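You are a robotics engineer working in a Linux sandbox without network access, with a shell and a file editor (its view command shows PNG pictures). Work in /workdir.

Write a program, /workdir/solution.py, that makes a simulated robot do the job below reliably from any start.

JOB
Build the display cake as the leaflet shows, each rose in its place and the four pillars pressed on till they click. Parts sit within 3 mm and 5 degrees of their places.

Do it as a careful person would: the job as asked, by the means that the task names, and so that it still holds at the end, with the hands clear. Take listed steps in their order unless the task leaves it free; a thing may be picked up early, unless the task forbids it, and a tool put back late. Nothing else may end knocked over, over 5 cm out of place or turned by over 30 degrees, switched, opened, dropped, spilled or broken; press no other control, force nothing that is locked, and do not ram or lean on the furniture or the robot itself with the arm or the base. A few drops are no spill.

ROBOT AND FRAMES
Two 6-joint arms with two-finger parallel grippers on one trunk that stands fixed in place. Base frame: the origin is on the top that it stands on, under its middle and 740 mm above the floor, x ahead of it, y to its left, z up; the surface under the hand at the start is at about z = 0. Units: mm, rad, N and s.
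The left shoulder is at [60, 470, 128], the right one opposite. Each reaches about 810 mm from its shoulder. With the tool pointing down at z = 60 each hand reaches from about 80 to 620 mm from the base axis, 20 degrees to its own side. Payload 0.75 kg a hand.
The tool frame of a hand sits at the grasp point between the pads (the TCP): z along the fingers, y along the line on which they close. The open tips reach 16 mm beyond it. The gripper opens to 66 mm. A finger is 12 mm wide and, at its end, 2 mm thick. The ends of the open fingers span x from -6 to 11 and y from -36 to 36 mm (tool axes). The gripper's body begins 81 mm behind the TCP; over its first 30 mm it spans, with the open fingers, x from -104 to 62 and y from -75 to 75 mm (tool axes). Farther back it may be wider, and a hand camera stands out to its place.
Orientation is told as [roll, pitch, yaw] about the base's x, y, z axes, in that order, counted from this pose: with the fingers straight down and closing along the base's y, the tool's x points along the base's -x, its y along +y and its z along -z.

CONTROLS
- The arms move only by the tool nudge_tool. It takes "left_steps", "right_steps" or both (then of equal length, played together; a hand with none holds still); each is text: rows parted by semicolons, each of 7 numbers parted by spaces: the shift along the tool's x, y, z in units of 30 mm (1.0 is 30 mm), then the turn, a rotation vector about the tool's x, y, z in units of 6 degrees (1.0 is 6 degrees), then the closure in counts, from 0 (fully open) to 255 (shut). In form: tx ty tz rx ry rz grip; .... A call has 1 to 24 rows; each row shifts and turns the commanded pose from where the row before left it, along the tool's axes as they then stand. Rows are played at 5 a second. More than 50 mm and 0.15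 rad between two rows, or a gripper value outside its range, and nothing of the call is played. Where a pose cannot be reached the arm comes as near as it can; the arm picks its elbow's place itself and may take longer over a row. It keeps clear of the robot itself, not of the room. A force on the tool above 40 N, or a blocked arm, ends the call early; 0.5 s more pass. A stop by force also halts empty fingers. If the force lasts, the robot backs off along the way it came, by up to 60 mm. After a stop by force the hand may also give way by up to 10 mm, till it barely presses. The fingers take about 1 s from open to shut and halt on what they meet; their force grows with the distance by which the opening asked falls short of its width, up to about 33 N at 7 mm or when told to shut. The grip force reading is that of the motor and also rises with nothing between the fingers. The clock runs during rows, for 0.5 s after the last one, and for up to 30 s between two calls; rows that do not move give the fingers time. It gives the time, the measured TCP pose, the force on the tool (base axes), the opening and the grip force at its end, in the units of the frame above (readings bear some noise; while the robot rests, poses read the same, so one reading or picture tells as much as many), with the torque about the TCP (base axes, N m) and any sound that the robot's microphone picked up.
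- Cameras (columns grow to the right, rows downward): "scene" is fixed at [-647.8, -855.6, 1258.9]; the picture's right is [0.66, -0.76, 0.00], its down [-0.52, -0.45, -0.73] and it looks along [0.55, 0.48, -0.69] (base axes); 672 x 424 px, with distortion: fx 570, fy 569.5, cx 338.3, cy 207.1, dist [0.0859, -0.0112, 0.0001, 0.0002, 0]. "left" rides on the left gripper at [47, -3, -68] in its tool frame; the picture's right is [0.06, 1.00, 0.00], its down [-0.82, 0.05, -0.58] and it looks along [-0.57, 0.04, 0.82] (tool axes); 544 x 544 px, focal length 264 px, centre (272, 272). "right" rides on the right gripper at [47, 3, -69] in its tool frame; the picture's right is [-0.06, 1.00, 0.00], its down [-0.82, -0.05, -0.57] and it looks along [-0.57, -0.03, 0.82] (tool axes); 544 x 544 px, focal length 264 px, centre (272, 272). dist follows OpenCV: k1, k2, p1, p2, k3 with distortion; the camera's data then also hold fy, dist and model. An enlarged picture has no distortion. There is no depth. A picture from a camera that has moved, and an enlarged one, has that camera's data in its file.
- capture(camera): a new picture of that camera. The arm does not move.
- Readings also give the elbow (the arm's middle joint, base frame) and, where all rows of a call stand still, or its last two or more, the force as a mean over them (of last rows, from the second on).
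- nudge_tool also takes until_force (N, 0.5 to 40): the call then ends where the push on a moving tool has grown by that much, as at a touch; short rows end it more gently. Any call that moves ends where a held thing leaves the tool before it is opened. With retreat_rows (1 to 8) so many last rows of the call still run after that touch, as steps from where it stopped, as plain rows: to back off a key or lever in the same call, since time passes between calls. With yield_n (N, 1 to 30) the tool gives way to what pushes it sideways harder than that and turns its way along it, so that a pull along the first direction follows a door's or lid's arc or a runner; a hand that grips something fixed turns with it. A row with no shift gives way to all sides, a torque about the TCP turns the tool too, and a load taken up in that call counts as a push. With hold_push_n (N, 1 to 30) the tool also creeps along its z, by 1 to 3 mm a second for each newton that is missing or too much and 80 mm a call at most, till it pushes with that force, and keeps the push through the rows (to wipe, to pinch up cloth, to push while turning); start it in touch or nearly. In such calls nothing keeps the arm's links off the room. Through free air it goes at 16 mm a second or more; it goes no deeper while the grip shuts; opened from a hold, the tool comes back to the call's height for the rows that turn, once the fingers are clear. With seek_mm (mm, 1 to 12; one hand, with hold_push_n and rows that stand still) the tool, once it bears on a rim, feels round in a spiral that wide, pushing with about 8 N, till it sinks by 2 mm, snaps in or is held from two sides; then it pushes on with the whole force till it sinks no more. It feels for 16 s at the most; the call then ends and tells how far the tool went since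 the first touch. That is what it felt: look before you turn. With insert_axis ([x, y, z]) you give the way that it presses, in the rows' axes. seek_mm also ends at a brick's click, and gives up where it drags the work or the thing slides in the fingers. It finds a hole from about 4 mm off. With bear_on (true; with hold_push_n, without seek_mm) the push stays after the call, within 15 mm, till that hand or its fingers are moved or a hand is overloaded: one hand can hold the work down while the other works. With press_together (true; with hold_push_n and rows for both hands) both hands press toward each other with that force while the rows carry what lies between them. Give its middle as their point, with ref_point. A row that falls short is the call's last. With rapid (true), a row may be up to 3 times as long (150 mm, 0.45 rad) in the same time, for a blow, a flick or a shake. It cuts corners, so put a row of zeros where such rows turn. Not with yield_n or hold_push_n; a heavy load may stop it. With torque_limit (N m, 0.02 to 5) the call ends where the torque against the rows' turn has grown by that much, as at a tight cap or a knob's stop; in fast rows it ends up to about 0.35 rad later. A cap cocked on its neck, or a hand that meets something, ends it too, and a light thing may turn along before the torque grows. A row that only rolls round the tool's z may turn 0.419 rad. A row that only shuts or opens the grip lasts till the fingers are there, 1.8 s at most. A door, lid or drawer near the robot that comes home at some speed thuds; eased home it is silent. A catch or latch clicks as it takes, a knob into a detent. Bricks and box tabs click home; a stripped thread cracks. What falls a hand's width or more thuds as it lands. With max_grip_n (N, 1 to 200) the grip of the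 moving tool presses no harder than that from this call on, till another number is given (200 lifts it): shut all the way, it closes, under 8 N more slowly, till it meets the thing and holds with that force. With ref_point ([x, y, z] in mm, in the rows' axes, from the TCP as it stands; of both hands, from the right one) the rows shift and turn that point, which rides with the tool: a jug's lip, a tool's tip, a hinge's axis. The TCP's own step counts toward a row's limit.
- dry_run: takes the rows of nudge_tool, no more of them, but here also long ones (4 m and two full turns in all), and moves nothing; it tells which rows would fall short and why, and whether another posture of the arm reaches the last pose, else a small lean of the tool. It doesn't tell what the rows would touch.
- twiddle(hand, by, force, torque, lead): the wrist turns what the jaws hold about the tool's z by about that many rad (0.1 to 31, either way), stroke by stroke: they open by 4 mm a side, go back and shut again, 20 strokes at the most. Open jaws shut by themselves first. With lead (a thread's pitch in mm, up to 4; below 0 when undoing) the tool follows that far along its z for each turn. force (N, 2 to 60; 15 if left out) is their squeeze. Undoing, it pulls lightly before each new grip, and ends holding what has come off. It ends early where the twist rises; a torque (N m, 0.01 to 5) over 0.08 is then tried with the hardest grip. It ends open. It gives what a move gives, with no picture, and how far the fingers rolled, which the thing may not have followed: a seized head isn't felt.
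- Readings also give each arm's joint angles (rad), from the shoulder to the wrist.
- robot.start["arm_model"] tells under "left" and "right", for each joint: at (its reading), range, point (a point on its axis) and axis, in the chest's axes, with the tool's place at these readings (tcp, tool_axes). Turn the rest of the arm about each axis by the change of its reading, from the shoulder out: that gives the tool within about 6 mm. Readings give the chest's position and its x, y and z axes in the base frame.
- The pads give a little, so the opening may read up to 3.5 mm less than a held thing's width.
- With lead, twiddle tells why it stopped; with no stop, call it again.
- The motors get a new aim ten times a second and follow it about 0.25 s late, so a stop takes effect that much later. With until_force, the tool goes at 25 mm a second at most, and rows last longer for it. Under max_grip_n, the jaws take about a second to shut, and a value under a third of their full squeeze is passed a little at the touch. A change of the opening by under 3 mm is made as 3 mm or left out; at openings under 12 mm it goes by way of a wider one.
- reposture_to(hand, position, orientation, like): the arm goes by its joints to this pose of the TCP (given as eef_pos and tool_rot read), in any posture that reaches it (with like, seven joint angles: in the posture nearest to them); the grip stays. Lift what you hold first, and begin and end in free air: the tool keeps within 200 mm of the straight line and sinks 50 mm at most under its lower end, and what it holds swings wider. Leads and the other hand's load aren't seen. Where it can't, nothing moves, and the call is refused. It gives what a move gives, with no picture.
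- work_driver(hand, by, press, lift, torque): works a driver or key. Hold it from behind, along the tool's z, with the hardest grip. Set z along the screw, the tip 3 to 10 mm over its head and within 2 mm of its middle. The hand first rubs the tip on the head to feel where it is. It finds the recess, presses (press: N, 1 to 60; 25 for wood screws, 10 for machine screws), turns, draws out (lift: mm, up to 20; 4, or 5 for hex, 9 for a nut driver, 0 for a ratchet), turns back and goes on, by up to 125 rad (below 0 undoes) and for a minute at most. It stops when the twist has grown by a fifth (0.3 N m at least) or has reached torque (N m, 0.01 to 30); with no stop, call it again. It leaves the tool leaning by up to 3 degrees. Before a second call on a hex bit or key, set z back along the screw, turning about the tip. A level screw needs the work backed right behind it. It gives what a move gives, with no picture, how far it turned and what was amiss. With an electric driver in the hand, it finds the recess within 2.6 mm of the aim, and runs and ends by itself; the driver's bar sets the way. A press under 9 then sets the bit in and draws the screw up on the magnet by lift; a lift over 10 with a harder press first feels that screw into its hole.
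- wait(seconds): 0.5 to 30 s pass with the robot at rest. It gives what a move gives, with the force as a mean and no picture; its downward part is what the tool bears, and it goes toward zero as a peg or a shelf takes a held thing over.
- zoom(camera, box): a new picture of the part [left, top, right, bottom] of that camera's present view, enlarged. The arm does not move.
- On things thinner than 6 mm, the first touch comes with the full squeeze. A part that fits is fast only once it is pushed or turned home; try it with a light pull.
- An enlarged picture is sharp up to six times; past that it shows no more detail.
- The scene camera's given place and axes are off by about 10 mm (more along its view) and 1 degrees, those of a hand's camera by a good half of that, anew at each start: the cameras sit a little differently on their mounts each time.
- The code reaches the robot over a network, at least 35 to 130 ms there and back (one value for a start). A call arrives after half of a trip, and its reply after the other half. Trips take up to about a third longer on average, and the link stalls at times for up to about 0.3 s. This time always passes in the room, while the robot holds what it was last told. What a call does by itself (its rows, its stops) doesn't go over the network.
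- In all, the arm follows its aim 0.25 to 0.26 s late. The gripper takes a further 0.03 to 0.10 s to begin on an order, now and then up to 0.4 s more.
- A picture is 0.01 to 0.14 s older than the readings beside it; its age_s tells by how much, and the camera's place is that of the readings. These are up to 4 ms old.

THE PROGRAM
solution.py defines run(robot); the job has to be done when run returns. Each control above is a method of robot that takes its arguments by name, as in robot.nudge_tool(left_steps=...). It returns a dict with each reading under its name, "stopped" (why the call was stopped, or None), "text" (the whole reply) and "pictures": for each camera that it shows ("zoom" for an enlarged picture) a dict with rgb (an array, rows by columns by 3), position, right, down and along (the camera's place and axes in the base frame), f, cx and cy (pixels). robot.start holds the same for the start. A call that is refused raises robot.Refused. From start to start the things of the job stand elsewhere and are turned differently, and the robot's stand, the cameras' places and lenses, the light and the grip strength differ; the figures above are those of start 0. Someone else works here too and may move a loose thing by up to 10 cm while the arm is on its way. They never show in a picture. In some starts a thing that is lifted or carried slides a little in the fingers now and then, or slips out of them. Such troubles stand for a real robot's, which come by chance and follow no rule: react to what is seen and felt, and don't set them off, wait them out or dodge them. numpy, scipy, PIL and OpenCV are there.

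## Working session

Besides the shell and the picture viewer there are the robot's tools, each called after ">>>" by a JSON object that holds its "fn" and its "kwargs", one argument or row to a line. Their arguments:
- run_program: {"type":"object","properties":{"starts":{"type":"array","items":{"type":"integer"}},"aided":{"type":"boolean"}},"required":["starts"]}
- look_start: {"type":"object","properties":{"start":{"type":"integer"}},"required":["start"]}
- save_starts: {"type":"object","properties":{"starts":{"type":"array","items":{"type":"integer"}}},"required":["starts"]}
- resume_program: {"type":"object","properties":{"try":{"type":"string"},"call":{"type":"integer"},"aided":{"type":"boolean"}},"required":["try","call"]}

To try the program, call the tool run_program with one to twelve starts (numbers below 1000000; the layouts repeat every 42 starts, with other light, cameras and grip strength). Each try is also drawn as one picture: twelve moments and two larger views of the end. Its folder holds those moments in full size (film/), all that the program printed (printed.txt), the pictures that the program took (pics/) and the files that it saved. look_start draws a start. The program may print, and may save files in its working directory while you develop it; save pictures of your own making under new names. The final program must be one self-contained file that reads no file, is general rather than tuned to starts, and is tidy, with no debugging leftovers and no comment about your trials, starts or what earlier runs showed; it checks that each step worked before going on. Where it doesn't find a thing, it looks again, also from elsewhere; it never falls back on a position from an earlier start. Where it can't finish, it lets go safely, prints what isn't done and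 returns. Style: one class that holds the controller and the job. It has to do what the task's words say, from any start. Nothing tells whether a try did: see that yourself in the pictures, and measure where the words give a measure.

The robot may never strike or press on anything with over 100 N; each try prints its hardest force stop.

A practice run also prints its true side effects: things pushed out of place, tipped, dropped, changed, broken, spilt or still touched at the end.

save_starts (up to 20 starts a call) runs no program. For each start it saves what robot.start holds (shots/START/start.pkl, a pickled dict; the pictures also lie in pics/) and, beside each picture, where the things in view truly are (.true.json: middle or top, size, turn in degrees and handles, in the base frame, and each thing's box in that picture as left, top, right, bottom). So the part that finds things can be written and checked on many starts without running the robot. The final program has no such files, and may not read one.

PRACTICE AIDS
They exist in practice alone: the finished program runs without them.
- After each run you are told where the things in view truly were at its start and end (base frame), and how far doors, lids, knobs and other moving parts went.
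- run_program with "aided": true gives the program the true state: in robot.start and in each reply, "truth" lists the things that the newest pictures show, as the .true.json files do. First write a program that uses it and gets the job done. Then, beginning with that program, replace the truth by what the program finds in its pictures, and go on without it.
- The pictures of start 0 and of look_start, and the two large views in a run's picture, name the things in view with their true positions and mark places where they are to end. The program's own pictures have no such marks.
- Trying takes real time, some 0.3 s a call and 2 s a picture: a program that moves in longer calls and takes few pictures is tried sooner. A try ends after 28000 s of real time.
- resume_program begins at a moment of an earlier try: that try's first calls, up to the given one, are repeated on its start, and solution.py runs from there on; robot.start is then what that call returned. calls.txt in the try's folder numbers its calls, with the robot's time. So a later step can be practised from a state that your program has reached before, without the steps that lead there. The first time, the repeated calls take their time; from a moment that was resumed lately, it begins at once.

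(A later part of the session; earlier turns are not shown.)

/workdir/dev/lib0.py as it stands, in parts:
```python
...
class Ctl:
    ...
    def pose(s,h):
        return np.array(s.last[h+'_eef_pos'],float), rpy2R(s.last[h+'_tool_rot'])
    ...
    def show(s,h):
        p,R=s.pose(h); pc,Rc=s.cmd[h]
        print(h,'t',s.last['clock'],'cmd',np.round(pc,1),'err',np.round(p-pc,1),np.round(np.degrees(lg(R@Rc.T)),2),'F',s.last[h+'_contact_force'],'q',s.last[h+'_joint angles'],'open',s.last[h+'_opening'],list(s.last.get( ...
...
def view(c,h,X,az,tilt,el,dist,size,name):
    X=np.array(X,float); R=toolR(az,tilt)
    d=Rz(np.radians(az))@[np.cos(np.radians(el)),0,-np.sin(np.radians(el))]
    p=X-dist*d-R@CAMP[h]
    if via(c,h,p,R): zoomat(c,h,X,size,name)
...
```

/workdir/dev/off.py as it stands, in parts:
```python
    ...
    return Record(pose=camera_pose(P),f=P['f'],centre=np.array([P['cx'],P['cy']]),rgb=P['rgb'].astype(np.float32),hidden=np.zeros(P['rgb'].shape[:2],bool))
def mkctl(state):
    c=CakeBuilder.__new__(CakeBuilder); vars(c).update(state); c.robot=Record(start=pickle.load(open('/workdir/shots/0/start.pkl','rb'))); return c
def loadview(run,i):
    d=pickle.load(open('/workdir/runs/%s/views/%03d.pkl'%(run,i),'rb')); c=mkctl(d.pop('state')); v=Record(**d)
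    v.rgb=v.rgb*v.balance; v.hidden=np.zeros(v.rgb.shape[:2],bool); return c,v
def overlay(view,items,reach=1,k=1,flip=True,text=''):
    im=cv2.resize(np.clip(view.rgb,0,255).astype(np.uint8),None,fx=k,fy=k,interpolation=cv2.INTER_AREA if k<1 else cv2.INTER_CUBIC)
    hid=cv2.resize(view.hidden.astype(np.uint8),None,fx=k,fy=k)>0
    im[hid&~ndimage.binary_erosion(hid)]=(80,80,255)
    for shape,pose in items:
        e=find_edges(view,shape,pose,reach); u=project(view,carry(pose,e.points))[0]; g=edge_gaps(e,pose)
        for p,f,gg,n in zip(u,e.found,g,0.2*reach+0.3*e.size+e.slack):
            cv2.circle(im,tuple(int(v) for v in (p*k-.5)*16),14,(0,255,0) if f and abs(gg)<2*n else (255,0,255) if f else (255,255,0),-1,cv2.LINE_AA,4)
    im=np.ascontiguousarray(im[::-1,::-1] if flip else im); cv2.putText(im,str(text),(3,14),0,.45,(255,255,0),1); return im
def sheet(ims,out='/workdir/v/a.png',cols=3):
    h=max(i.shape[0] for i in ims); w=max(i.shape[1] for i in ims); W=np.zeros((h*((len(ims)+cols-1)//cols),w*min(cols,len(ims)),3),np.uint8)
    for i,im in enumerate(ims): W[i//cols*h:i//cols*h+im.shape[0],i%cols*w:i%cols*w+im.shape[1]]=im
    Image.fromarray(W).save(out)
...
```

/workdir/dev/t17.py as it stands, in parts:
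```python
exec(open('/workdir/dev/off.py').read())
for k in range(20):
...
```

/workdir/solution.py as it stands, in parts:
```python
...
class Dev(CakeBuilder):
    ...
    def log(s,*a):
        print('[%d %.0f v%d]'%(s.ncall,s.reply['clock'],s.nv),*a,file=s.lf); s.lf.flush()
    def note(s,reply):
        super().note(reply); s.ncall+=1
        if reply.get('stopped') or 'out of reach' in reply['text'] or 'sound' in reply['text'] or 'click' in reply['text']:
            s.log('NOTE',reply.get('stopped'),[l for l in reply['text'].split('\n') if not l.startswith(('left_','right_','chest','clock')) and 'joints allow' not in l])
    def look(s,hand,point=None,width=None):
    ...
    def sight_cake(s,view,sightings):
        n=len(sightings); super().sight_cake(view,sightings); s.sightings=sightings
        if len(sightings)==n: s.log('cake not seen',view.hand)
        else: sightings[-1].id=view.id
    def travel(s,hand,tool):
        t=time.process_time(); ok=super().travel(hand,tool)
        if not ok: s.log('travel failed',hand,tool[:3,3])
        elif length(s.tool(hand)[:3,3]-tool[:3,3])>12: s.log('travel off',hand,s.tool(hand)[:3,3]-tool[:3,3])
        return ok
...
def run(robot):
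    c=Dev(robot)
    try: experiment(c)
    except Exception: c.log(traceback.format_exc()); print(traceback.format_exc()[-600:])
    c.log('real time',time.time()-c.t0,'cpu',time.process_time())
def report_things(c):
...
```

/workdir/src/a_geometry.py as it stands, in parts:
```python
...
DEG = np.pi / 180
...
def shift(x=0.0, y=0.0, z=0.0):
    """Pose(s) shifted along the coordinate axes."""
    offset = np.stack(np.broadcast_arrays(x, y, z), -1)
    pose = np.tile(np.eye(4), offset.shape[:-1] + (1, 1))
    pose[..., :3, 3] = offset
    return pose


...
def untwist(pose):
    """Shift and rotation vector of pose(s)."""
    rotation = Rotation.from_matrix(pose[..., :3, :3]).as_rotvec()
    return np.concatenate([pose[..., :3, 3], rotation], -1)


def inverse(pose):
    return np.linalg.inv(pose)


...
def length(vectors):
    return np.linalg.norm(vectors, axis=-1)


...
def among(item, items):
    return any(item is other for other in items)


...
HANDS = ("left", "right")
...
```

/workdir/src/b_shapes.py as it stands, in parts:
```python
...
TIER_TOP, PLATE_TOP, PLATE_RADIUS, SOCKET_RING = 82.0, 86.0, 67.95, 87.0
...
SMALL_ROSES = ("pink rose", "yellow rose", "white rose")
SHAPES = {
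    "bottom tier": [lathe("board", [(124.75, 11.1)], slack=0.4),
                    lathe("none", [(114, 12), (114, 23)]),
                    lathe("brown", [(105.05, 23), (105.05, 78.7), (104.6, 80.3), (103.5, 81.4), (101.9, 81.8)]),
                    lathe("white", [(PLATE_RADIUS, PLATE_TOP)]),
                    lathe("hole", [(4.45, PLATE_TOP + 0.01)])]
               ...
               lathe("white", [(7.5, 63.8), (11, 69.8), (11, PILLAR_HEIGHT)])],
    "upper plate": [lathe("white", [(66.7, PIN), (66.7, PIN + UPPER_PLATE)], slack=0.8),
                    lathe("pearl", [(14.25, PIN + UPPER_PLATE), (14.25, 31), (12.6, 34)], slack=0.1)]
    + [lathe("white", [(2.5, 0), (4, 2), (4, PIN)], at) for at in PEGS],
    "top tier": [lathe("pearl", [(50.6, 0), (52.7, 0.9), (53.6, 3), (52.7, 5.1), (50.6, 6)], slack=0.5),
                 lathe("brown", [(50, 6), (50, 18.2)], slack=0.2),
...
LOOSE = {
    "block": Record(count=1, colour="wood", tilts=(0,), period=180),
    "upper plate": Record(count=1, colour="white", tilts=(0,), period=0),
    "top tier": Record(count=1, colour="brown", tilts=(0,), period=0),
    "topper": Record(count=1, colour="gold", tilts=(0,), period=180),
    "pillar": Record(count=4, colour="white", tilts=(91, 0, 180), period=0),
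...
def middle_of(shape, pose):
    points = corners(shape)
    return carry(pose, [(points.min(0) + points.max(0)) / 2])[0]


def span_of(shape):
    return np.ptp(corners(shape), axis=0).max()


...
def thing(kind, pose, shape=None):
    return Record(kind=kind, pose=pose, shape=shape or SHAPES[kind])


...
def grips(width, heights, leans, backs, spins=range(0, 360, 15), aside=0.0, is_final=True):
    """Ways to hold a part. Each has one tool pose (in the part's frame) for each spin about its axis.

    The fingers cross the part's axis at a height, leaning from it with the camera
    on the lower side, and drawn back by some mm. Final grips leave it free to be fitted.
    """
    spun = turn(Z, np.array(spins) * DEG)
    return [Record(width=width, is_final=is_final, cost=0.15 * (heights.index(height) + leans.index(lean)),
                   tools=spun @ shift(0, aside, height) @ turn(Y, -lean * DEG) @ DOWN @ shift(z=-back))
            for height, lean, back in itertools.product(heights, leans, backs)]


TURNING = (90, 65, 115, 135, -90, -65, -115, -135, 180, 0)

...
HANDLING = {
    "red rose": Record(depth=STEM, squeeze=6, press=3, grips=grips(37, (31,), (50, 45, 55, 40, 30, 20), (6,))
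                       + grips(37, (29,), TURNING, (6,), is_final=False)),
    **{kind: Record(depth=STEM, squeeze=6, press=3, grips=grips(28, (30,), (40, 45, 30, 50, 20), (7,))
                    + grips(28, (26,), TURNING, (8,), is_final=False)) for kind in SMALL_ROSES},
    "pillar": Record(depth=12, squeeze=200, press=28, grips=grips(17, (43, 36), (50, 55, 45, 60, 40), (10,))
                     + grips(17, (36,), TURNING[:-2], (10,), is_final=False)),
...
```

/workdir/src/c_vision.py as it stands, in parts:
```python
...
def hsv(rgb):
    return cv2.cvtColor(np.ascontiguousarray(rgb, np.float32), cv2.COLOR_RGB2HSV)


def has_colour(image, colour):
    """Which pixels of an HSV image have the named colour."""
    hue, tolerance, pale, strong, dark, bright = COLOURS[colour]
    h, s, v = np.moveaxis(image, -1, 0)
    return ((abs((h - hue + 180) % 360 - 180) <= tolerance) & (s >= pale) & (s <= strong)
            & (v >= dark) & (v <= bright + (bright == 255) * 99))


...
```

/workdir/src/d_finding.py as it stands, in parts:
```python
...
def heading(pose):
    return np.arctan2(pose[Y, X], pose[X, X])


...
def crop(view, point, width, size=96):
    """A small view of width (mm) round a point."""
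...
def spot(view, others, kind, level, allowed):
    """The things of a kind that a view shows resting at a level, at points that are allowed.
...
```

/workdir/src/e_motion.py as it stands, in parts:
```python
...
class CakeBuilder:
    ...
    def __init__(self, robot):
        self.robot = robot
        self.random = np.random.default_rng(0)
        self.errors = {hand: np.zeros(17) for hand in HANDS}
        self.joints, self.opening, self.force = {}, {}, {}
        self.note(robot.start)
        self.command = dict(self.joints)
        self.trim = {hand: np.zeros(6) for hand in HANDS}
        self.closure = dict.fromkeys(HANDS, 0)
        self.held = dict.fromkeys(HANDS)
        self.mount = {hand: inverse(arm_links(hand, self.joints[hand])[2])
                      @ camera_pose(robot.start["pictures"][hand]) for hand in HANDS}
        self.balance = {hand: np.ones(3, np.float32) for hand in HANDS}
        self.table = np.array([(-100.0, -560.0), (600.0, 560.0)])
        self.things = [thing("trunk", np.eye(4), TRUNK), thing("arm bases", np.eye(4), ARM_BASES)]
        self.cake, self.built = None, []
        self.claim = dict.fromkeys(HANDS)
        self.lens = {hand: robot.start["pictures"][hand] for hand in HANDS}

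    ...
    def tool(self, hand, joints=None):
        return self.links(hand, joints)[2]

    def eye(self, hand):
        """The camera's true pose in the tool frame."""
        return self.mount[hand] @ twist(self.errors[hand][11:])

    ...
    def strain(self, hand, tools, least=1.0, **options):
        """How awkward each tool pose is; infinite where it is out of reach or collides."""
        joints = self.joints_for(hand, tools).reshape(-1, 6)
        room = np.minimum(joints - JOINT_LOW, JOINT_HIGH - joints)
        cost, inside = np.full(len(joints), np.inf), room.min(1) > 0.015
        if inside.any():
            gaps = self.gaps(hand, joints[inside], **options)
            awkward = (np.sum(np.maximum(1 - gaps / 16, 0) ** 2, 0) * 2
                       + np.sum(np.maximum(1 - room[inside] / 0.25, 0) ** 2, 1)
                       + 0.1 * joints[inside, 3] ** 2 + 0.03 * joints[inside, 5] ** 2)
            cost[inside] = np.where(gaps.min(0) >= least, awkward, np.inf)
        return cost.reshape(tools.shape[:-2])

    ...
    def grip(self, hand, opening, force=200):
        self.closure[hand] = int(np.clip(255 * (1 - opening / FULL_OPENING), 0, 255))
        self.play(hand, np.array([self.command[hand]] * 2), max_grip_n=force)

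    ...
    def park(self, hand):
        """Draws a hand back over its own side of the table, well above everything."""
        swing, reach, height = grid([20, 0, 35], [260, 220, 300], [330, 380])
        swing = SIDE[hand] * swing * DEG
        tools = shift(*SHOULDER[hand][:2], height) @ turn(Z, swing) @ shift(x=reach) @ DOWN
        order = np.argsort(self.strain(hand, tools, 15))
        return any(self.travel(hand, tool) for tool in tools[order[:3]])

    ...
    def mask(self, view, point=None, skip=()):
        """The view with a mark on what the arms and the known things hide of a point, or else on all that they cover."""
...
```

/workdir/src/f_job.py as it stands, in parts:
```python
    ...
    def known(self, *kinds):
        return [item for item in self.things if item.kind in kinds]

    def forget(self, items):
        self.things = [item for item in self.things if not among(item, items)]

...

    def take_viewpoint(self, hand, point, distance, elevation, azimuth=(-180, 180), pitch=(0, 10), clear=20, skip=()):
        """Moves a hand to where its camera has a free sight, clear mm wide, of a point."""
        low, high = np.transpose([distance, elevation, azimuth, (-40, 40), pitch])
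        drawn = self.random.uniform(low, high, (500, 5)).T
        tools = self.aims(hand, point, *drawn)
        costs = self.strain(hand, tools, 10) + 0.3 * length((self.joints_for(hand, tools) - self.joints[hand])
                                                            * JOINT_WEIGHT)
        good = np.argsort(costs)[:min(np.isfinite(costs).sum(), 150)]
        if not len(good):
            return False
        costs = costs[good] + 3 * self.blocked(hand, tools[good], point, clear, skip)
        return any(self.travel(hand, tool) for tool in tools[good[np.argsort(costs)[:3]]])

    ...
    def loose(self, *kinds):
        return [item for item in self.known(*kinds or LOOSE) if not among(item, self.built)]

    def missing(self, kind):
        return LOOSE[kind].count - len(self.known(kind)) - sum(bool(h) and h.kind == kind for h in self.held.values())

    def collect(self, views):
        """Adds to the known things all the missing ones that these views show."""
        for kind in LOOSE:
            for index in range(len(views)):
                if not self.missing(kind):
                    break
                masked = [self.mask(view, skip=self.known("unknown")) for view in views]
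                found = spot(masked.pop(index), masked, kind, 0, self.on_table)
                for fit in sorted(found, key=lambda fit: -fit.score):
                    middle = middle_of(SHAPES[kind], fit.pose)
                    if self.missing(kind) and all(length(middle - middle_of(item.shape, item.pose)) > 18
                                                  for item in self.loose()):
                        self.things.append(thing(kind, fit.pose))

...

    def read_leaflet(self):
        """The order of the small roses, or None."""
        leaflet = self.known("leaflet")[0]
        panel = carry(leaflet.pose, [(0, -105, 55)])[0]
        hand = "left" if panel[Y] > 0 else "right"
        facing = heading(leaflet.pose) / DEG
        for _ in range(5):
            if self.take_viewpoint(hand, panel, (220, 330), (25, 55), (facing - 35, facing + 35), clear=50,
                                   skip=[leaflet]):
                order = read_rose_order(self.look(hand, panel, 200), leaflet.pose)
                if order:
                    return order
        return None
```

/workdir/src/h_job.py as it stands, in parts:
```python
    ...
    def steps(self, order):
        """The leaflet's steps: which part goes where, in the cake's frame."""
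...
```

```bash
cd /workdir && rm -f .gitignore && mv src/f_job.py src/f_survey.py && python - <<'E'
def sub(f,a,b,n=1):
    s=open(f).read(); assert s.count(a)>=1,(f,a); open(f,'w').write(s.replace(a,b) if n==0 else s.replace(a,b,n))
f='/workdir/src/f_survey.py'
sub(f,'''    def take_viewpoint(self, hand, point, distance, elevation, azimuth=(-180, 180), pitch=(0, 10), clear=20, skip=()):
        """Moves a hand to where its camera has a free sight, clear mm wide, of a point."""
''','''    def take_viewpoint(self, hand, point, distance, elevation, azimuth=(-180, 180), pitch=(0, 10), across=None,
                       clear=20, skip=()):
        """Moves a hand to where its camera has a free sight, clear mm wide, of a point.

        The ranges are in mm and degrees; across is an azimuth to look square to, as far as can be.
        """
''')
sub(f,'''        good = np.argsort(costs)''','''        if across is not None:
            costs += 1.5 * np.cos((drawn[2] - across) * DEG) ** 2
        good = np.argsort(costs)''')
sub(f,'(500, 5)','(900, 5)')
f='/workdir/src/b_shapes.py'
sub(f,'TURNING = (','FINGER_ROOM, LIFT, HOVER = 8.0, 45.0, 28.0\nTURNING = (')
sub(f,'"red rose": Record(depth','"red rose": Record(rest=90, depth')
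sub(f,'kind: Record(depth','kind: Record(rest=90, depth')
sub(f,'"pillar": Record(depth','"pillar": Record(rest=91, depth')
for k in ('upper plate','top tier','topper'): sub(f,'"%s": Record(depth'%k,'"%s": Record(rest=0, depth'%k)
f='/workdir/src/e_motion.py'
sub(f,'''        order = np.argsort(self.strain(hand, tools, 15))
''','''        if length(tools[:, :3, 3] - self.tool(hand)[:3, 3]).min() < 25:
            return True
        order = np.argsort(self.strain(hand, tools, 15))
''')
E
cat > dev/ed.py <<'E'
def sub(f,a,b,n=1):
    f='/workdir/'+f; s=open(f).read(); assert s.count(a)>=1,(f,a); open(f,'w').write(s.replace(a,b) if n==0 else s.replace(a,b,n))
def cut(f,a,b,new):
    f='/workdir/'+f; s=open(f).read(); i=s.index(a); j=s.index(b,i) if b else len(s); open(f,'w').write(s[:i]+new+s[j:])
E
cat > dev/hooks.py <<'E'


# ======================= development hooks
import pickle, time, traceback, os
np.set_printoptions(precision=2,suppress=True,linewidth=220)
def brief(pose):
    z=pose[:3,Z]; return '%s tilt %.1f az %.0f head %.1f'%(np.round(pose[:3,3],1),np.arccos(np.clip(z[2],-1,1))/DEG,np.arctan2(z[1],z[0])/DEG,heading(pose)/DEG)
def tw(p): return np.round(untwist(p)*[1,1,1,57.3,57.3,57.3],1)
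def traced(name,show=lambda s,r,*a,**k:r,pre=None):
    def f(s,*a,**k):
        if pre: s.log('>',name,pre(s,*a,**k))
        t=time.process_time(); r=getattr(CakeBuilder,name)(s,*a,**k); t=time.process_time()-t
        s.log(name,show(s,r,*a,**k),'(%.0fs cpu)'%t if t>5 else ''); return r
    return f
class Dev(CakeBuilder):
    def __init__(s,robot,load=None):
        s.lf=open('log.txt','w'); s.nv=0; s.ncall=-1; os.makedirs('views',exist_ok=True); s.trace=[]
        if load:
            state,start=pickle.load(open(load,'rb')); s.claim=dict.fromkeys(HANDS); s.lens={h:start['pictures'][h] for h in HANDS}
            s.built=[state['cake']]; vars(s).update(state); s.robot=robot; s.ncall-=1; s.note(robot.start)
            for t in s.things+[h for h in s.held.values() if h]:
                if t.kind in SHAPES: t.shape=SHAPES[t.kind]
        else: super().__init__(robot)
        s.t0=time.time()
    def log(s,*a):
        print('[%d %.0f v%d]'%(s.ncall,s.reply['clock'],s.nv),*a,file=s.lf); s.lf.flush()
    def note(s,reply):
        super().note(reply); s.ncall+=1
        if hasattr(s,'command'): s.trace.append((s.ncall,dict(s.command),dict(s.joints),{k:v for k,v in reply.items() if k!='pictures'}))
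        lines=[l for l in reply['text'].split('\n') if not l.startswith(('left_','right_','chest','clock')) and 'joints allow' not in l]
        if reply.get('stopped') or any(w in reply['text'] for w in ('out of reach','sound','click','thud','heard')): s.log('NOTE',reply.get('stopped'),lines)
    def look(s,hand,point=None,width=None):
        v=super().look(hand,point,width); s.ncall+=1; v.id=s.nv; s.nv+=1
        d=dict(vars(v)); d['rgb']=np.round(v.rgb/s.balance[hand]).astype(np.uint8); d['balance']=s.balance[hand]; d['state']=s.state()
        pickle.dump(d,open('views/%03d.pkl'%v.id,'wb')); return v
    def state(s):
        d={k:v for k,v in vars(s).items() if k not in('robot','lf','reply','trace')}
        d['lens']={h:{**l,'rgb':np.zeros((len(l['rgb']),0))} for h,l in s.lens.items()}; return d
    def save(s,name): pickle.dump((s.state(),{'pictures':s.state()['lens']}),open(name+'.pkl','wb')); s.log('SAVED',name)
    def sight_cake(s,view,sightings):
        n=len(sightings); super().sight_cake(view,sightings); s.sightings=sightings
        if len(sightings)==n: s.log('cake not seen',view.hand)
        else: sightings[-1].id=view.id
    def travel(s,hand,tool):
        ok=super().travel(hand,tool)
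        if not ok: s.log('travel failed',hand,tool[:3,3])
        return ok
    def report_cal(s):
        top=shift(z=PLATE_TOP)
        for h in HANDS:
            r=np.array([untwist(inverse(s.cake.pose@top)@s.tool(h,x.joints)@s.eye(h)@x.cake@top) for x in s.sightings if x.hand==h])
            e=s.errors[h]; s.log(h,len(r),'rms',np.sqrt((r**2).mean(0))*[1,1,1,1e3,1e3,1e3],'off',e[:6]/DEG,'cam',e[11:14],e[14:]/DEG)
        s.log('cake',brief(s.cake.pose))
    def report_things(s):
        for t in s.known(*LOOSE,'leaflet'): s.log('  ',t.kind,np.round(middle_of(t.shape,t.pose)),brief(t.pose))
    def prepare(s):
        r=super().prepare(); s.log('prepare',r); s.report_cal(); s.save('cal'); return r
    def survey(s):
        r=super().survey(); s.log('survey',r,s.table.ravel()); s.report_things(); s.save('survey'); return r
    def add(s,kind,place):
        n=len(s.built); s.save('step%d'%n); s.log('=====',kind); s.place=place; r=super().add(kind,place); s.log('add',kind,r); return r
    def review(s,views):
        before=s.loose(); super().review(views)
        for t in before:
            if not among(t,s.things): s.log('  lost',t.kind,brief(t.pose))
        for t in s.loose():
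            if not among(t,before): s.log('  found',t.kind,brief(t.pose))
    read_leaflet=traced('read_leaflet')
    inspect=traced('inspect',lambda s,r,i:r and brief(r.pose))
    plan=traced('plan',lambda s,r,*a:r and (r.hand,r.is_final,round(r.cost,2),'grip',brief(r.grip),'target',brief(r.target)))
    pick=traced('pick',lambda s,r,i,m:(r,s.opening[m.hand],s.reply[m.hand+'_gripper_force']))
    watch=traced('watch')
    lower=traced('lower',lambda s,r,h,seat,*a:(round(r,1),tw(inverse(seat)@s.tool(h)@s.held[h].pose),s.force[h]))
    press=traced('press',lambda s,r,h,seat,*a:(r,tw(inverse(seat)@s.tool(h)@s.held[h].pose),s.force[h]))
    def measure_in_hand(s,hand):
        p=s.held[hand].pose; r=super().measure_in_hand(hand); s.log('in hand',r,'moved',tw(inverse(p)@s.held[hand].pose),'open',s.opening[hand]); return r
    def measure_over_cake(s,hands,item,pose):
        cake=s.cake.pose; r=super().measure_over_cake(hands,item,pose); off=inverse(s.cake.pose@s.place)@r[0]
        s.log('over cake q=%.2f'%r[1],'at',np.round(off[:3,3],1),'lean',np.round(off[:2,Z]/DEG,1),'head %.1f'%(heading(off)/DEG),'surprise',tw(inverse(pose)@r[0]),'cake moved',tw(inverse(cake)@s.cake.pose)[[0,1,5]]); return r
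def run(robot):
    c=Dev(robot,globals().get('LOAD'))
    try: experiment(c)
    except Exception: c.log(traceback.format_exc()); print(traceback.format_exc()[-600:])
    c.log('real time',time.time()-c.t0,'cpu',time.process_time()); pickle.dump(c.trace,open('trace.pkl','wb')); c.save('end')
E
cat > dev/x3.py <<'E'
LOAD='/workdir/runs/013_start0/survey.pkl'
def experiment(c):
    order=c.read_leaflet() or SMALL_ROSES
    for kind,place in list(c.steps(order))[:2]: c.add(kind,place)
E
python - <<'E'
exec(open('/workdir/dev/ed.py').read())
sub('dev/off.py',"def overlay(view,items,reach=1,k=1,flip=True,text=''):","def overlay(view,items,reach=1,k=1,flip=True,text=''):")
sub('dev/off.py',"def mkctl(state):\n","def mkctl(state):\n    for t in state['things']+[h for h in state['held'].values() if h]:\n        if t.kind in SHAPES: t.shape=SHAPES[t.kind]\n    state.setdefault('claim',dict.fromkeys(HANDS)); state.setdefault('built',[state['cake']])\n")
sub('dev/off.py',"    v.rgb=v.rgb*v.balance;","    if not isinstance(v.joints,dict): v.joints={**c.joints,v.hand:v.joints}; v.openings=dict(c.opening)\n    v.rgb=v.rgb*v.balance;")
E
cat > dev/t18.py <<'E'
exec(open('/workdir/dev/off.py').read())
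for k in (0,2,5,13):
    run='013_start%d'%k; views=[loadview(run,i)[1] for i in range(22,30)]; c=loadview(run,29)[0]
    c.table=pickle.load(open('/workdir/runs/%s/survey.pkl'%run,'rb'))[0]['table']
    c.things+=[t for t in pickle.load(open('/workdir/runs/%s/survey.pkl'%run,'rb'))[0]['things'] if t.kind=='leaflet']
    t=time.time(); c.collect(views); print(k,time.time()-t)
    c.forget(c.known('unknown'))
    st=pickle.load(open('/workdir/runs/%s/survey.pkl'%run,'rb'))[0]; c.joints=st['joints']
    for kind,place in c.steps(SMALL_ROSES):
        if not c.loose(kind): print('MISSING',kind); continue
        it=c.loose(kind)[0]; t=time.time(); m=c.plan(it,c.cake.pose@place)
        print('  ',kind,np.round(middle_of(it.shape,it.pose)),'tilt %.0f'%(np.arccos(it.pose[2,2])/DEG),m and (m.hand,m.is_final,round(m.cost,1),'lean %.0f'%(np.arccos(-m.grip[2,2])/DEG)),'%.1fs'%(time.time()-t))
        it.pose=c.cake.pose@place; c.built.append(it)
    print('  block',len(c.known('block')))
E
python dev/t18.py
```

```text
0 7.530926704406738
   red rose [491. 222.  20.] tilt 90 ('left', True, np.float64(3.2), 'lean 55') 0.0s
   pink rose [ 91. 338.  18.] tilt 0 ('left', True, np.float64(2.9), 'lean 20') 0.0s
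   yellow rose [441. 402.  12.] tilt 55 ('left', True, np.float64(3.4), 'lean 20') 0.0s
   white rose [113. 169.  18.] tilt 0 ('left', True, np.float64(2.9), 'lean 20') 0.0s
   pillar [119. -67.  12.] tilt 91 None 2.0s
   pillar [-113.  466.   12.] tilt 91 None 1.4s
   pillar [582. -38.  12.] tilt 91 None 1.7s
   pillar [ 167. -285.   12.] tilt 91 ('right', False, np.float64(4.0), 'lean 90') 0.2s
   upper plate [ 376. -212.   17.] tilt 0 ('right', True, np.float64(0.0), 'lean 25') 0.0s
   top tier [381. 212.  24.] tilt 0 ('left', True, np.float64(0.0), 'lean 15') 0.0s
   topper [262. 377.  31.] tilt 0 ('left', True, np.float64(1.7), 'lean 25') 0.0s
  block 1
2 9.725093364715576
   red rose [371. 300.  22.] tilt 179 ('left', False, np.float64(5.0), 'lean 135') 0.3s
   pink rose [585. 384.  18.] tilt 0 ('left', True, np.float64(1.5), 'lean 30') 0.0s
   yellow rose [173. 258.  18.] tilt 0 ('left', True, np.float64(2.5), 'lean 20') 0.0s
   white rose [518. 411.  12.] tilt 55 ('left', True, np.float64(2.9), 'lean 20') 0.0s
   pillar [ 180. -180.   12.] tilt 91 ('right', True, np.float64(1.4), 'lean 50') 0.0s
   pillar [ 251. -250.   13.] tilt 91 ('right', True, np.float64(2.2), 'lean 55') 0.0s
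   pillar [ 217. -376.   13.] tilt 91 ('right', False, np.float64(4.5), 'lean 115') 0.3s
   pillar [ 400. -348.   13.] tilt 91 ('right', True, np.float64(1.6), 'lean 55') 0.0s
   upper plate [ 416. -179.   17.] tilt 1 ('right', True, np.float64(0.0), 'lean 25') 0.0s
   top tier [554. 177.  24.] tilt 0 ('left', True, np.float64(0.0), 'lean 15') 0.0s
   topper [148. 334.  31.] tilt 0 ('left', True, np.float64(2.2), 'lean 25') 0.0s
  block 1
5 6.209389686584473
   red rose [479. 344.  20.] tilt 90 ('left', True, np.float64(2.7), 'lean 45') 0.0s
   pink rose [132.  -5.  18.] tilt 0 ('left', True, np.float64(2.4), 'lean 40') 0.0s
   yellow rose [448. 443.  18.] tilt 0 ('left', True, np.float64(3.2), 'lean 30') 0.0s
   white rose [423. 287.  18.] tilt 0 ('left', True, np.float64(3.8), 'lean 30') 0.0s
   pillar [ 293. -252.   12.] tilt 91 ('right', False, np.float64(3.1), 'lean 90') 0.4s
   pillar [ 222. -331.   13.] tilt 91 ('right', True, np.float64(1.3), 'lean 50') 0.0s
   pillar [ 285. -503.   13.] tilt 91 ('right', False, np.float64(3.7), 'lean 90') 0.3s
   pillar [ 392. -464.   13.] tilt 91 ('right', True, np.float64(1.8), 'lean 55') 0.0s
   upper plate [ 436. -306.   18.] tilt 0 ('right', True, np.float64(0.0), 'lean 25') 0.0s
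   top tier [473. 182.  25.] tilt 0 ('left', True, np.float64(0.4), 'lean 35') 0.0s
   topper [128. 271.  31.] tilt 1 ('left', False, np.float64(1.4), 'lean 25') 0.1s
  block 1
13 6.12568473815918
   red rose [475. 266.  20.] tilt 90 ('left', False, np.float64(2.9), 'lean 90') 0.2s
   pink rose [214. 140.  18.] tilt 0 ('right', True, np.float64(2.8), 'lean 30') 0.0s
   yellow rose [142. 298.  18.] tilt 0 ('left', True, np.float64(3.3), 'lean 30') 0.0s
   white rose [194. 228.  18.] tilt 0 ('left', True, np.float64(3.8), 'lean 30') 0.0s
   pillar [ 124. -340.   13.] tilt 91 ('right', False, np.float64(4.0), 'lean 90') 0.3s
   pillar [ 288. -296.   12.] tilt 91 ('right', True, np.float64(1.5), 'lean 50') 0.0s
   pillar [ 234. -438.   13.] tilt 91 ('right', True, np.float64(1.3), 'lean 50') 0.0s
   pillar [ 474. -340.   12.] tilt 91 ('right', True, np.float64(1.9), 'lean 50') 0.0s
   upper plate [ 407. -472.   18.] tilt 0 ('right', True, np.float64(0.1), 'lean 25') 0.0s
   top tier [571. 129.  24.] tilt 1 ('left', True, np.float64(0.3), 'lean 35') 0.0s
   topper [525. 283.  31.] tilt 1 ('left', True, np.float64(0.3), 'lean 45') 0.0s
  block 1
```

```bash
cd /workdir && python - <<'E'
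exec(open('/workdir/dev/ed.py').read())
cut('src/f_survey.py','    def collect(','    def review','''    def collect(self, views):
        """Adds to the known things all the missing ones that these views show."""
        for kind in filter(self.missing, LOOSE):
            masked = [self.mask(view, skip=self.known("unknown")) for view in views]
            found = [fit for i, view in enumerate(masked)
                     for fit in spot(view, masked[:i] + masked[i + 1:], kind, 0, self.on_table)]
            for fit in sorted(found, key=lambda fit: -fit.score):
                middle = middle_of(SHAPES[kind], fit.pose)
                if self.missing(kind) and all(length(middle - middle_of(item.shape, item.pose)) > 18
                                              for item in self.loose()):
                    self.things.append(thing(kind, fit.pose))

''')
sub('src/b_shapes.py','cost=0.15 * (heights','cost=0.25 * (heights')
E
sed -i 's/^for k in (0,2,5,13):/_s=spot\ndef spot(*a):\n    r=_s(*a)\n    for f in r: L.append((f.kind,tuple(np.round(middle_of(SHAPES[f.kind],f.pose)).astype(int).tolist()),round(np.arccos(f.pose[2,2])\/DEG),round(float(f.score),2)))\n    return r\nfor k in (0,2,5,13):\n    L=[]/; s/^    c.forget(c.known(.unknown.))/    for kind in LOOSE: print("  ",kind,*sorted([l[1:] for l in L if l[0]==kind]))\n    continue/' dev/t18.py && python dev/t18.py
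```

```text
0 24.373927116394043
   block ((269, 253, 12), 2, 0.64) ((269, 278, 12), 2, 0.84) ((269, 278, 12), 2, 0.84)
   upper plate ((376, -212, 17), 0, 0.68) ((376, -212, 17), 0, 0.78) ((376, -212, 17), 0, 0.78) ((376, -212, 17), 0, 0.79) ((376, -212, 17), 0, 0.81) ((376, -212, 17), 0, 0.81) ((376, -212, 17), 1, 0.79)
   top tier ((381, 212, 24), 0, 0.7) ((381, 212, 24), 0, 0.71)
   topper ((440, 401, 32), 1, 0.96) ((440, 401, 32), 1, 0.96) ((440, 401, 32), 1, 0.96)
   pillar ((-113, 466, 12), 91, 0.55) ((119, -68, 12), 91, 0.75) ((119, -67, 12), 91, 0.72) ((119, -67, 12), 91, 0.72) ((119, -67, 12), 91, 0.72) ((119, -67, 12), 91, 0.78) ((119, -67, 12), 91, 0.78) ((119, -67, 12), 91, 0.78) ((167, -285, 12), 90, 0.82) ((167, -285, 12), 90, 0.82) ((167, -285, 12), 90, 0.82) ((167, -285, 12), 90, 0.82) ((167, -285, 12), 91, 0.76) ((242, -381, 12), 91, 0.9) ((242, -381, 12), 91, 0.9) ((242, -381, 12), 91, 0.9) ((242, -381, 12), 91, 0.9) ((358, -327, 12), 90, 0.87) ((358, -327, 12), 90, 0.87) ((581, -38, 12), 91, 0.51) ((582, -38, 12), 91, 0.55) ((583, -38, 12), 91, 0.53) ((583, -38, 12), 91, 0.55)
   red rose ((491, 222, 20), 90, 0.79) ((491, 222, 20), 90, 0.8)
   pink rose ((91, 338, 18), 0, 0.79) ((91, 338, 18), 0, 0.79)
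   yellow rose ((391, 323, 18), 0, 0.81) ((391, 323, 18), 0, 0.83)
   white rose ((113, 169, 18), 0, 0.76) ((113, 169, 18), 0, 0.78) ((113, 169, 18), 0, 0.8) ((627, -67, 12), 55, 0.57) ((628, -50, 16), 90, 0.52) ((628, -47, 12), 55, 0.62) ((628, -47, 12), 55, 0.62) ((629, -47, 12), 55, 0.6) ((629, -44, 12), 55, 0.61)
2 17.79646873474121
   block ((321, 325, 12), 1, 0.76) ((321, 325, 12), 1, 0.76) ((321, 325, 12), 1, 0.76) ((321, 326, 11), 0, 0.76)
   upper plate ((416, -179, 17), 0, 0.84) ((416, -179, 17), 0, 0.92) ((416, -179, 17), 1, 0.81) ((416, -179, 17), 1, 0.92) ((416, -179, 17), 1, 0.92) ((416, -179, 17), 1, 0.92) ((416, -179, 18), 1, 0.85)
   top tier ((553, 178, 24), 1, 0.66) ((554, 177, 24), 0, 0.71)
   topper ((148, 334, 31), 0, 0.57) ((148, 334, 31), 0, 0.58) ((148, 334, 31), 0, 0.58) ((148, 334, 31), 0, 0.58) ((148, 334, 31), 1, 0.55)
   pillar ((180, -180, 12), 91, 0.84) ((180, -180, 12), 91, 0.85) ((180, -180, 12), 91, 0.85) ((180, -180, 13), 91, 0.78) ((181, -180, 12), 91, 0.78) ((217, -376, 13), 91, 0.93) ((217, -376, 13), 91, 0.93) ((217, -376, 13), 91, 0.93) ((251, -250, 13), 91, 0.77) ((251, -250, 13), 91, 0.78) ((251, -250, 13), 91, 0.78) ((251, -250, 13), 91, 0.78) ((400, -349, 13), 91, 0.92) ((400, -349, 13), 91, 0.92) ((400, -348, 13), 91, 0.92)
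   red rose ((371, 300, 22), 179, 0.7)
   pink rose ((585, 384, 18), 0, 0.75) ((585, 384, 18), 0, 0.76)
   yellow rose ((173, 258, 18), 0, 0.83) ((173, 258, 18), 0, 0.83)
   white rose ((503, 402, 18), 0, 0.62) ((518, 411, 12), 55, 0.63) ((564, -37, 16), 90, 0.6) ((564, -31, 20), 138, 0.55) ((565, -37, 16), 90, 0.58) ((565, -37, 16), 90, 0.6) ((639, -35, 12), 55, 0.59) ((640, -39, 16), 90, 0.57) ((640, -35, 12), 55, 0.58) ((640, -35, 12), 55, 0.61) ((642, -30, 12), 55, 0.58) ((676, -65, 12), 55, 0.56) ((677, -65, 12), 55, 0.56) ((678, -66, 12), 55, 0.56)
5 17.376953601837158
   block ((324, 229, 12), 2, 0.71) ((324, 229, 12), 2, 0.72) ((324, 229, 12), 2, 0.72) ((324, 243, 11), 3, 0.67) ((324, 270, 11), 3, 0.51) ((762, -95, 12), 1, 0.6) ((762, -94, 12), 1, 0.6)
   upper plate ((436, -306, 18), 0, 0.82) ((436, -306, 18), 0, 0.88) ((436, -306, 18), 0, 0.88) ((436, -306, 18), 0, 0.88) ((436, -306, 18), 0, 0.88) ((437, -306, 18), 0, 0.81)
   top tier ((473, 181, 24), 0, 0.78) ((473, 182, 25), 0, 0.75) ((473, 182, 25), 0, 0.76) ((473, 182, 25), 0, 0.76)
   topper ((127, 270, 31), 0, 0.91) ((128, 271, 31), 0, 0.75) ((128, 271, 31), 1, 0.8) ((128, 271, 32), 1, 0.74)
   pillar ((222, -331, 13), 91, 0.94) ((222, -331, 13), 91, 0.94) ((285, -503, 12), 91, 0.97) ((285, -503, 12), 91, 0.97) ((285, -503, 13), 91, 0.85) ((293, -252, 12), 91, 0.94) ((293, -252, 13), 91, 0.94) ((392, -464, 13), 91, 0.96) ((392, -464, 13), 91, 0.96) ((392, -464, 13), 91, 0.96)
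   red rose ((479, 344, 20), 90, 0.75) ((479, 344, 20), 90, 0.76)
   pink rose ((132, -5, 18), 0, 0.52) ((132, -5, 18), 0, 0.59) ((132, -5, 18), 0, 0.59)
   yellow rose ((448, 443, 18), 0, 0.79) ((448, 443, 18), 0, 0.81) ((448, 443, 18), 0, 0.82)
   white rose ((423, 287, 18), 0, 0.83) ((423, 287, 18), 0, 0.84) ((423, 287, 18), 0, 0.84) ((696, -98, 12), 55, 0.58) ((703, -101, 16), 90, 0.57) ((704, -101, 16), 90, 0.59)
13 19.890568494796753
   block ((325, 225, 12), 1, 0.52) ((325, 225, 12), 2, 0.6)
   upper plate ((407, -472, 17), 0, 0.92) ((407, -472, 17), 0, 0.92) ((407, -472, 17), 0, 0.92) ((407, -472, 18), 0, 0.86) ((407, -472, 18), 0, 0.86) ((407, -472, 18), 0, 0.92) ((407, -472, 18), 0, 0.92)
   top tier ((571, 129, 24), 0, 0.74) ((571, 129, 24), 0, 0.74) ((571, 129, 24), 1, 0.74)
   topper ((525, 283, 31), 1, 0.85) ((525, 283, 31), 1, 0.85) ((525, 283, 31), 1, 0.85)
   pillar ((124, -340, 13), 91, 0.94) ((124, -340, 13), 91, 0.94) ((124, -340, 13), 91, 0.94) ((234, -438, 12), 91, 0.9) ((234, -438, 13), 91, 0.87) ((234, -438, 13), 91, 0.88) ((234, -438, 13), 91, 0.88) ((288, -296, 12), 91, 0.89) ((288, -296, 12), 91, 0.89) ((288, -296, 12), 91, 0.89) ((289, -296, 12), 91, 0.77) ((474, -340, 12), 91, 0.94) ((474, -340, 12), 91, 0.95)
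   red rose ((474, 266, 21), 90, 0.65) ((474, 266, 21), 90, 0.65) ((474, 266, 21), 90, 0.66) ((475, 266, 20), 90, 0.73)
   pink rose ((214, 140, 18), 0, 0.6) ((214, 140, 18), 0, 0.6) ((214, 140, 18), 0, 0.74) ((214, 140, 18), 0, 0.74) ((214, 140, 18), 0, 0.74)
   yellow rose ((142, 297, 18), 0, 0.72) ((142, 298, 18), 0, 0.76) ((143, 297, 18), 0, 0.71)
   white rose ((194, 228, 18), 0, 0.76) ((194, 228, 18), 0, 0.76) ((194, 228, 18), 0, 0.78) ((731, -40, 12), 55, 0.52)
```

```bash
cd /workdir && cat > dev/t19.py <<'E'
exec(open('/workdir/dev/off.py').read())
ims=[]
_j=judge; rec={}
def judge(views,kind,pose,spread):
    f=_j(views,kind,pose,spread); f.views=views; return f
_s=spot
def spot(*a):
    r=_s(*a); L.extend(r); return r
for k,want in ((2,[('topper',148,334),('white rose',503,402),('white rose',564,-37),('white rose',640,-35),('top tier',553,178)]),(5,[('pink rose',132,-5),('block',762,-95)]),(13,[('block',325,225),('red rose',474,266),('pink rose',214,140)]),(0,[('pillar',-113,466),('white rose',628,-47)])):
    L=[]
    run='013_start%d'%k; views=[loadview(run,i)[1] for i in range(22,30)]; c=loadview(run,29)[0]
    st=pickle.load(open('/workdir/runs/%s/survey.pkl'%run,'rb'))[0]; c.table=st['table']; c.things+=[t for t in st['things'] if t.kind=='leaflet']
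    c.collect(views)
    for kind,x,y in want:
        f=min([f for f in L if f.kind==kind],key=lambda f:length(middle_of(SHAPES[kind],f.pose)[:2]-(x,y)))
        for v in (f.views*3)[:3]:
            s=crop(v,middle_of(SHAPES[kind],f.pose),2.2*span_of(SHAPES[kind]),200); a=overlay(s,[(SHAPES[kind],f.pose)],text='%d %s %.2f'%(k,kind[:6],f.score))
            t=hsv(s.rgb); b=np.zeros_like(a); b[has_colour(t,'table')]=(0,110,110); b[has_colour(t,LOOSE[kind].colour)]+=np.uint8((255,100,100))
            ims.append(np.vstack([a,cv2.resize(b[::-1,::-1],(200,100))]))
sheet(ims,cols=9)
E
python dev/t19.py
```

```text
(no output)
```

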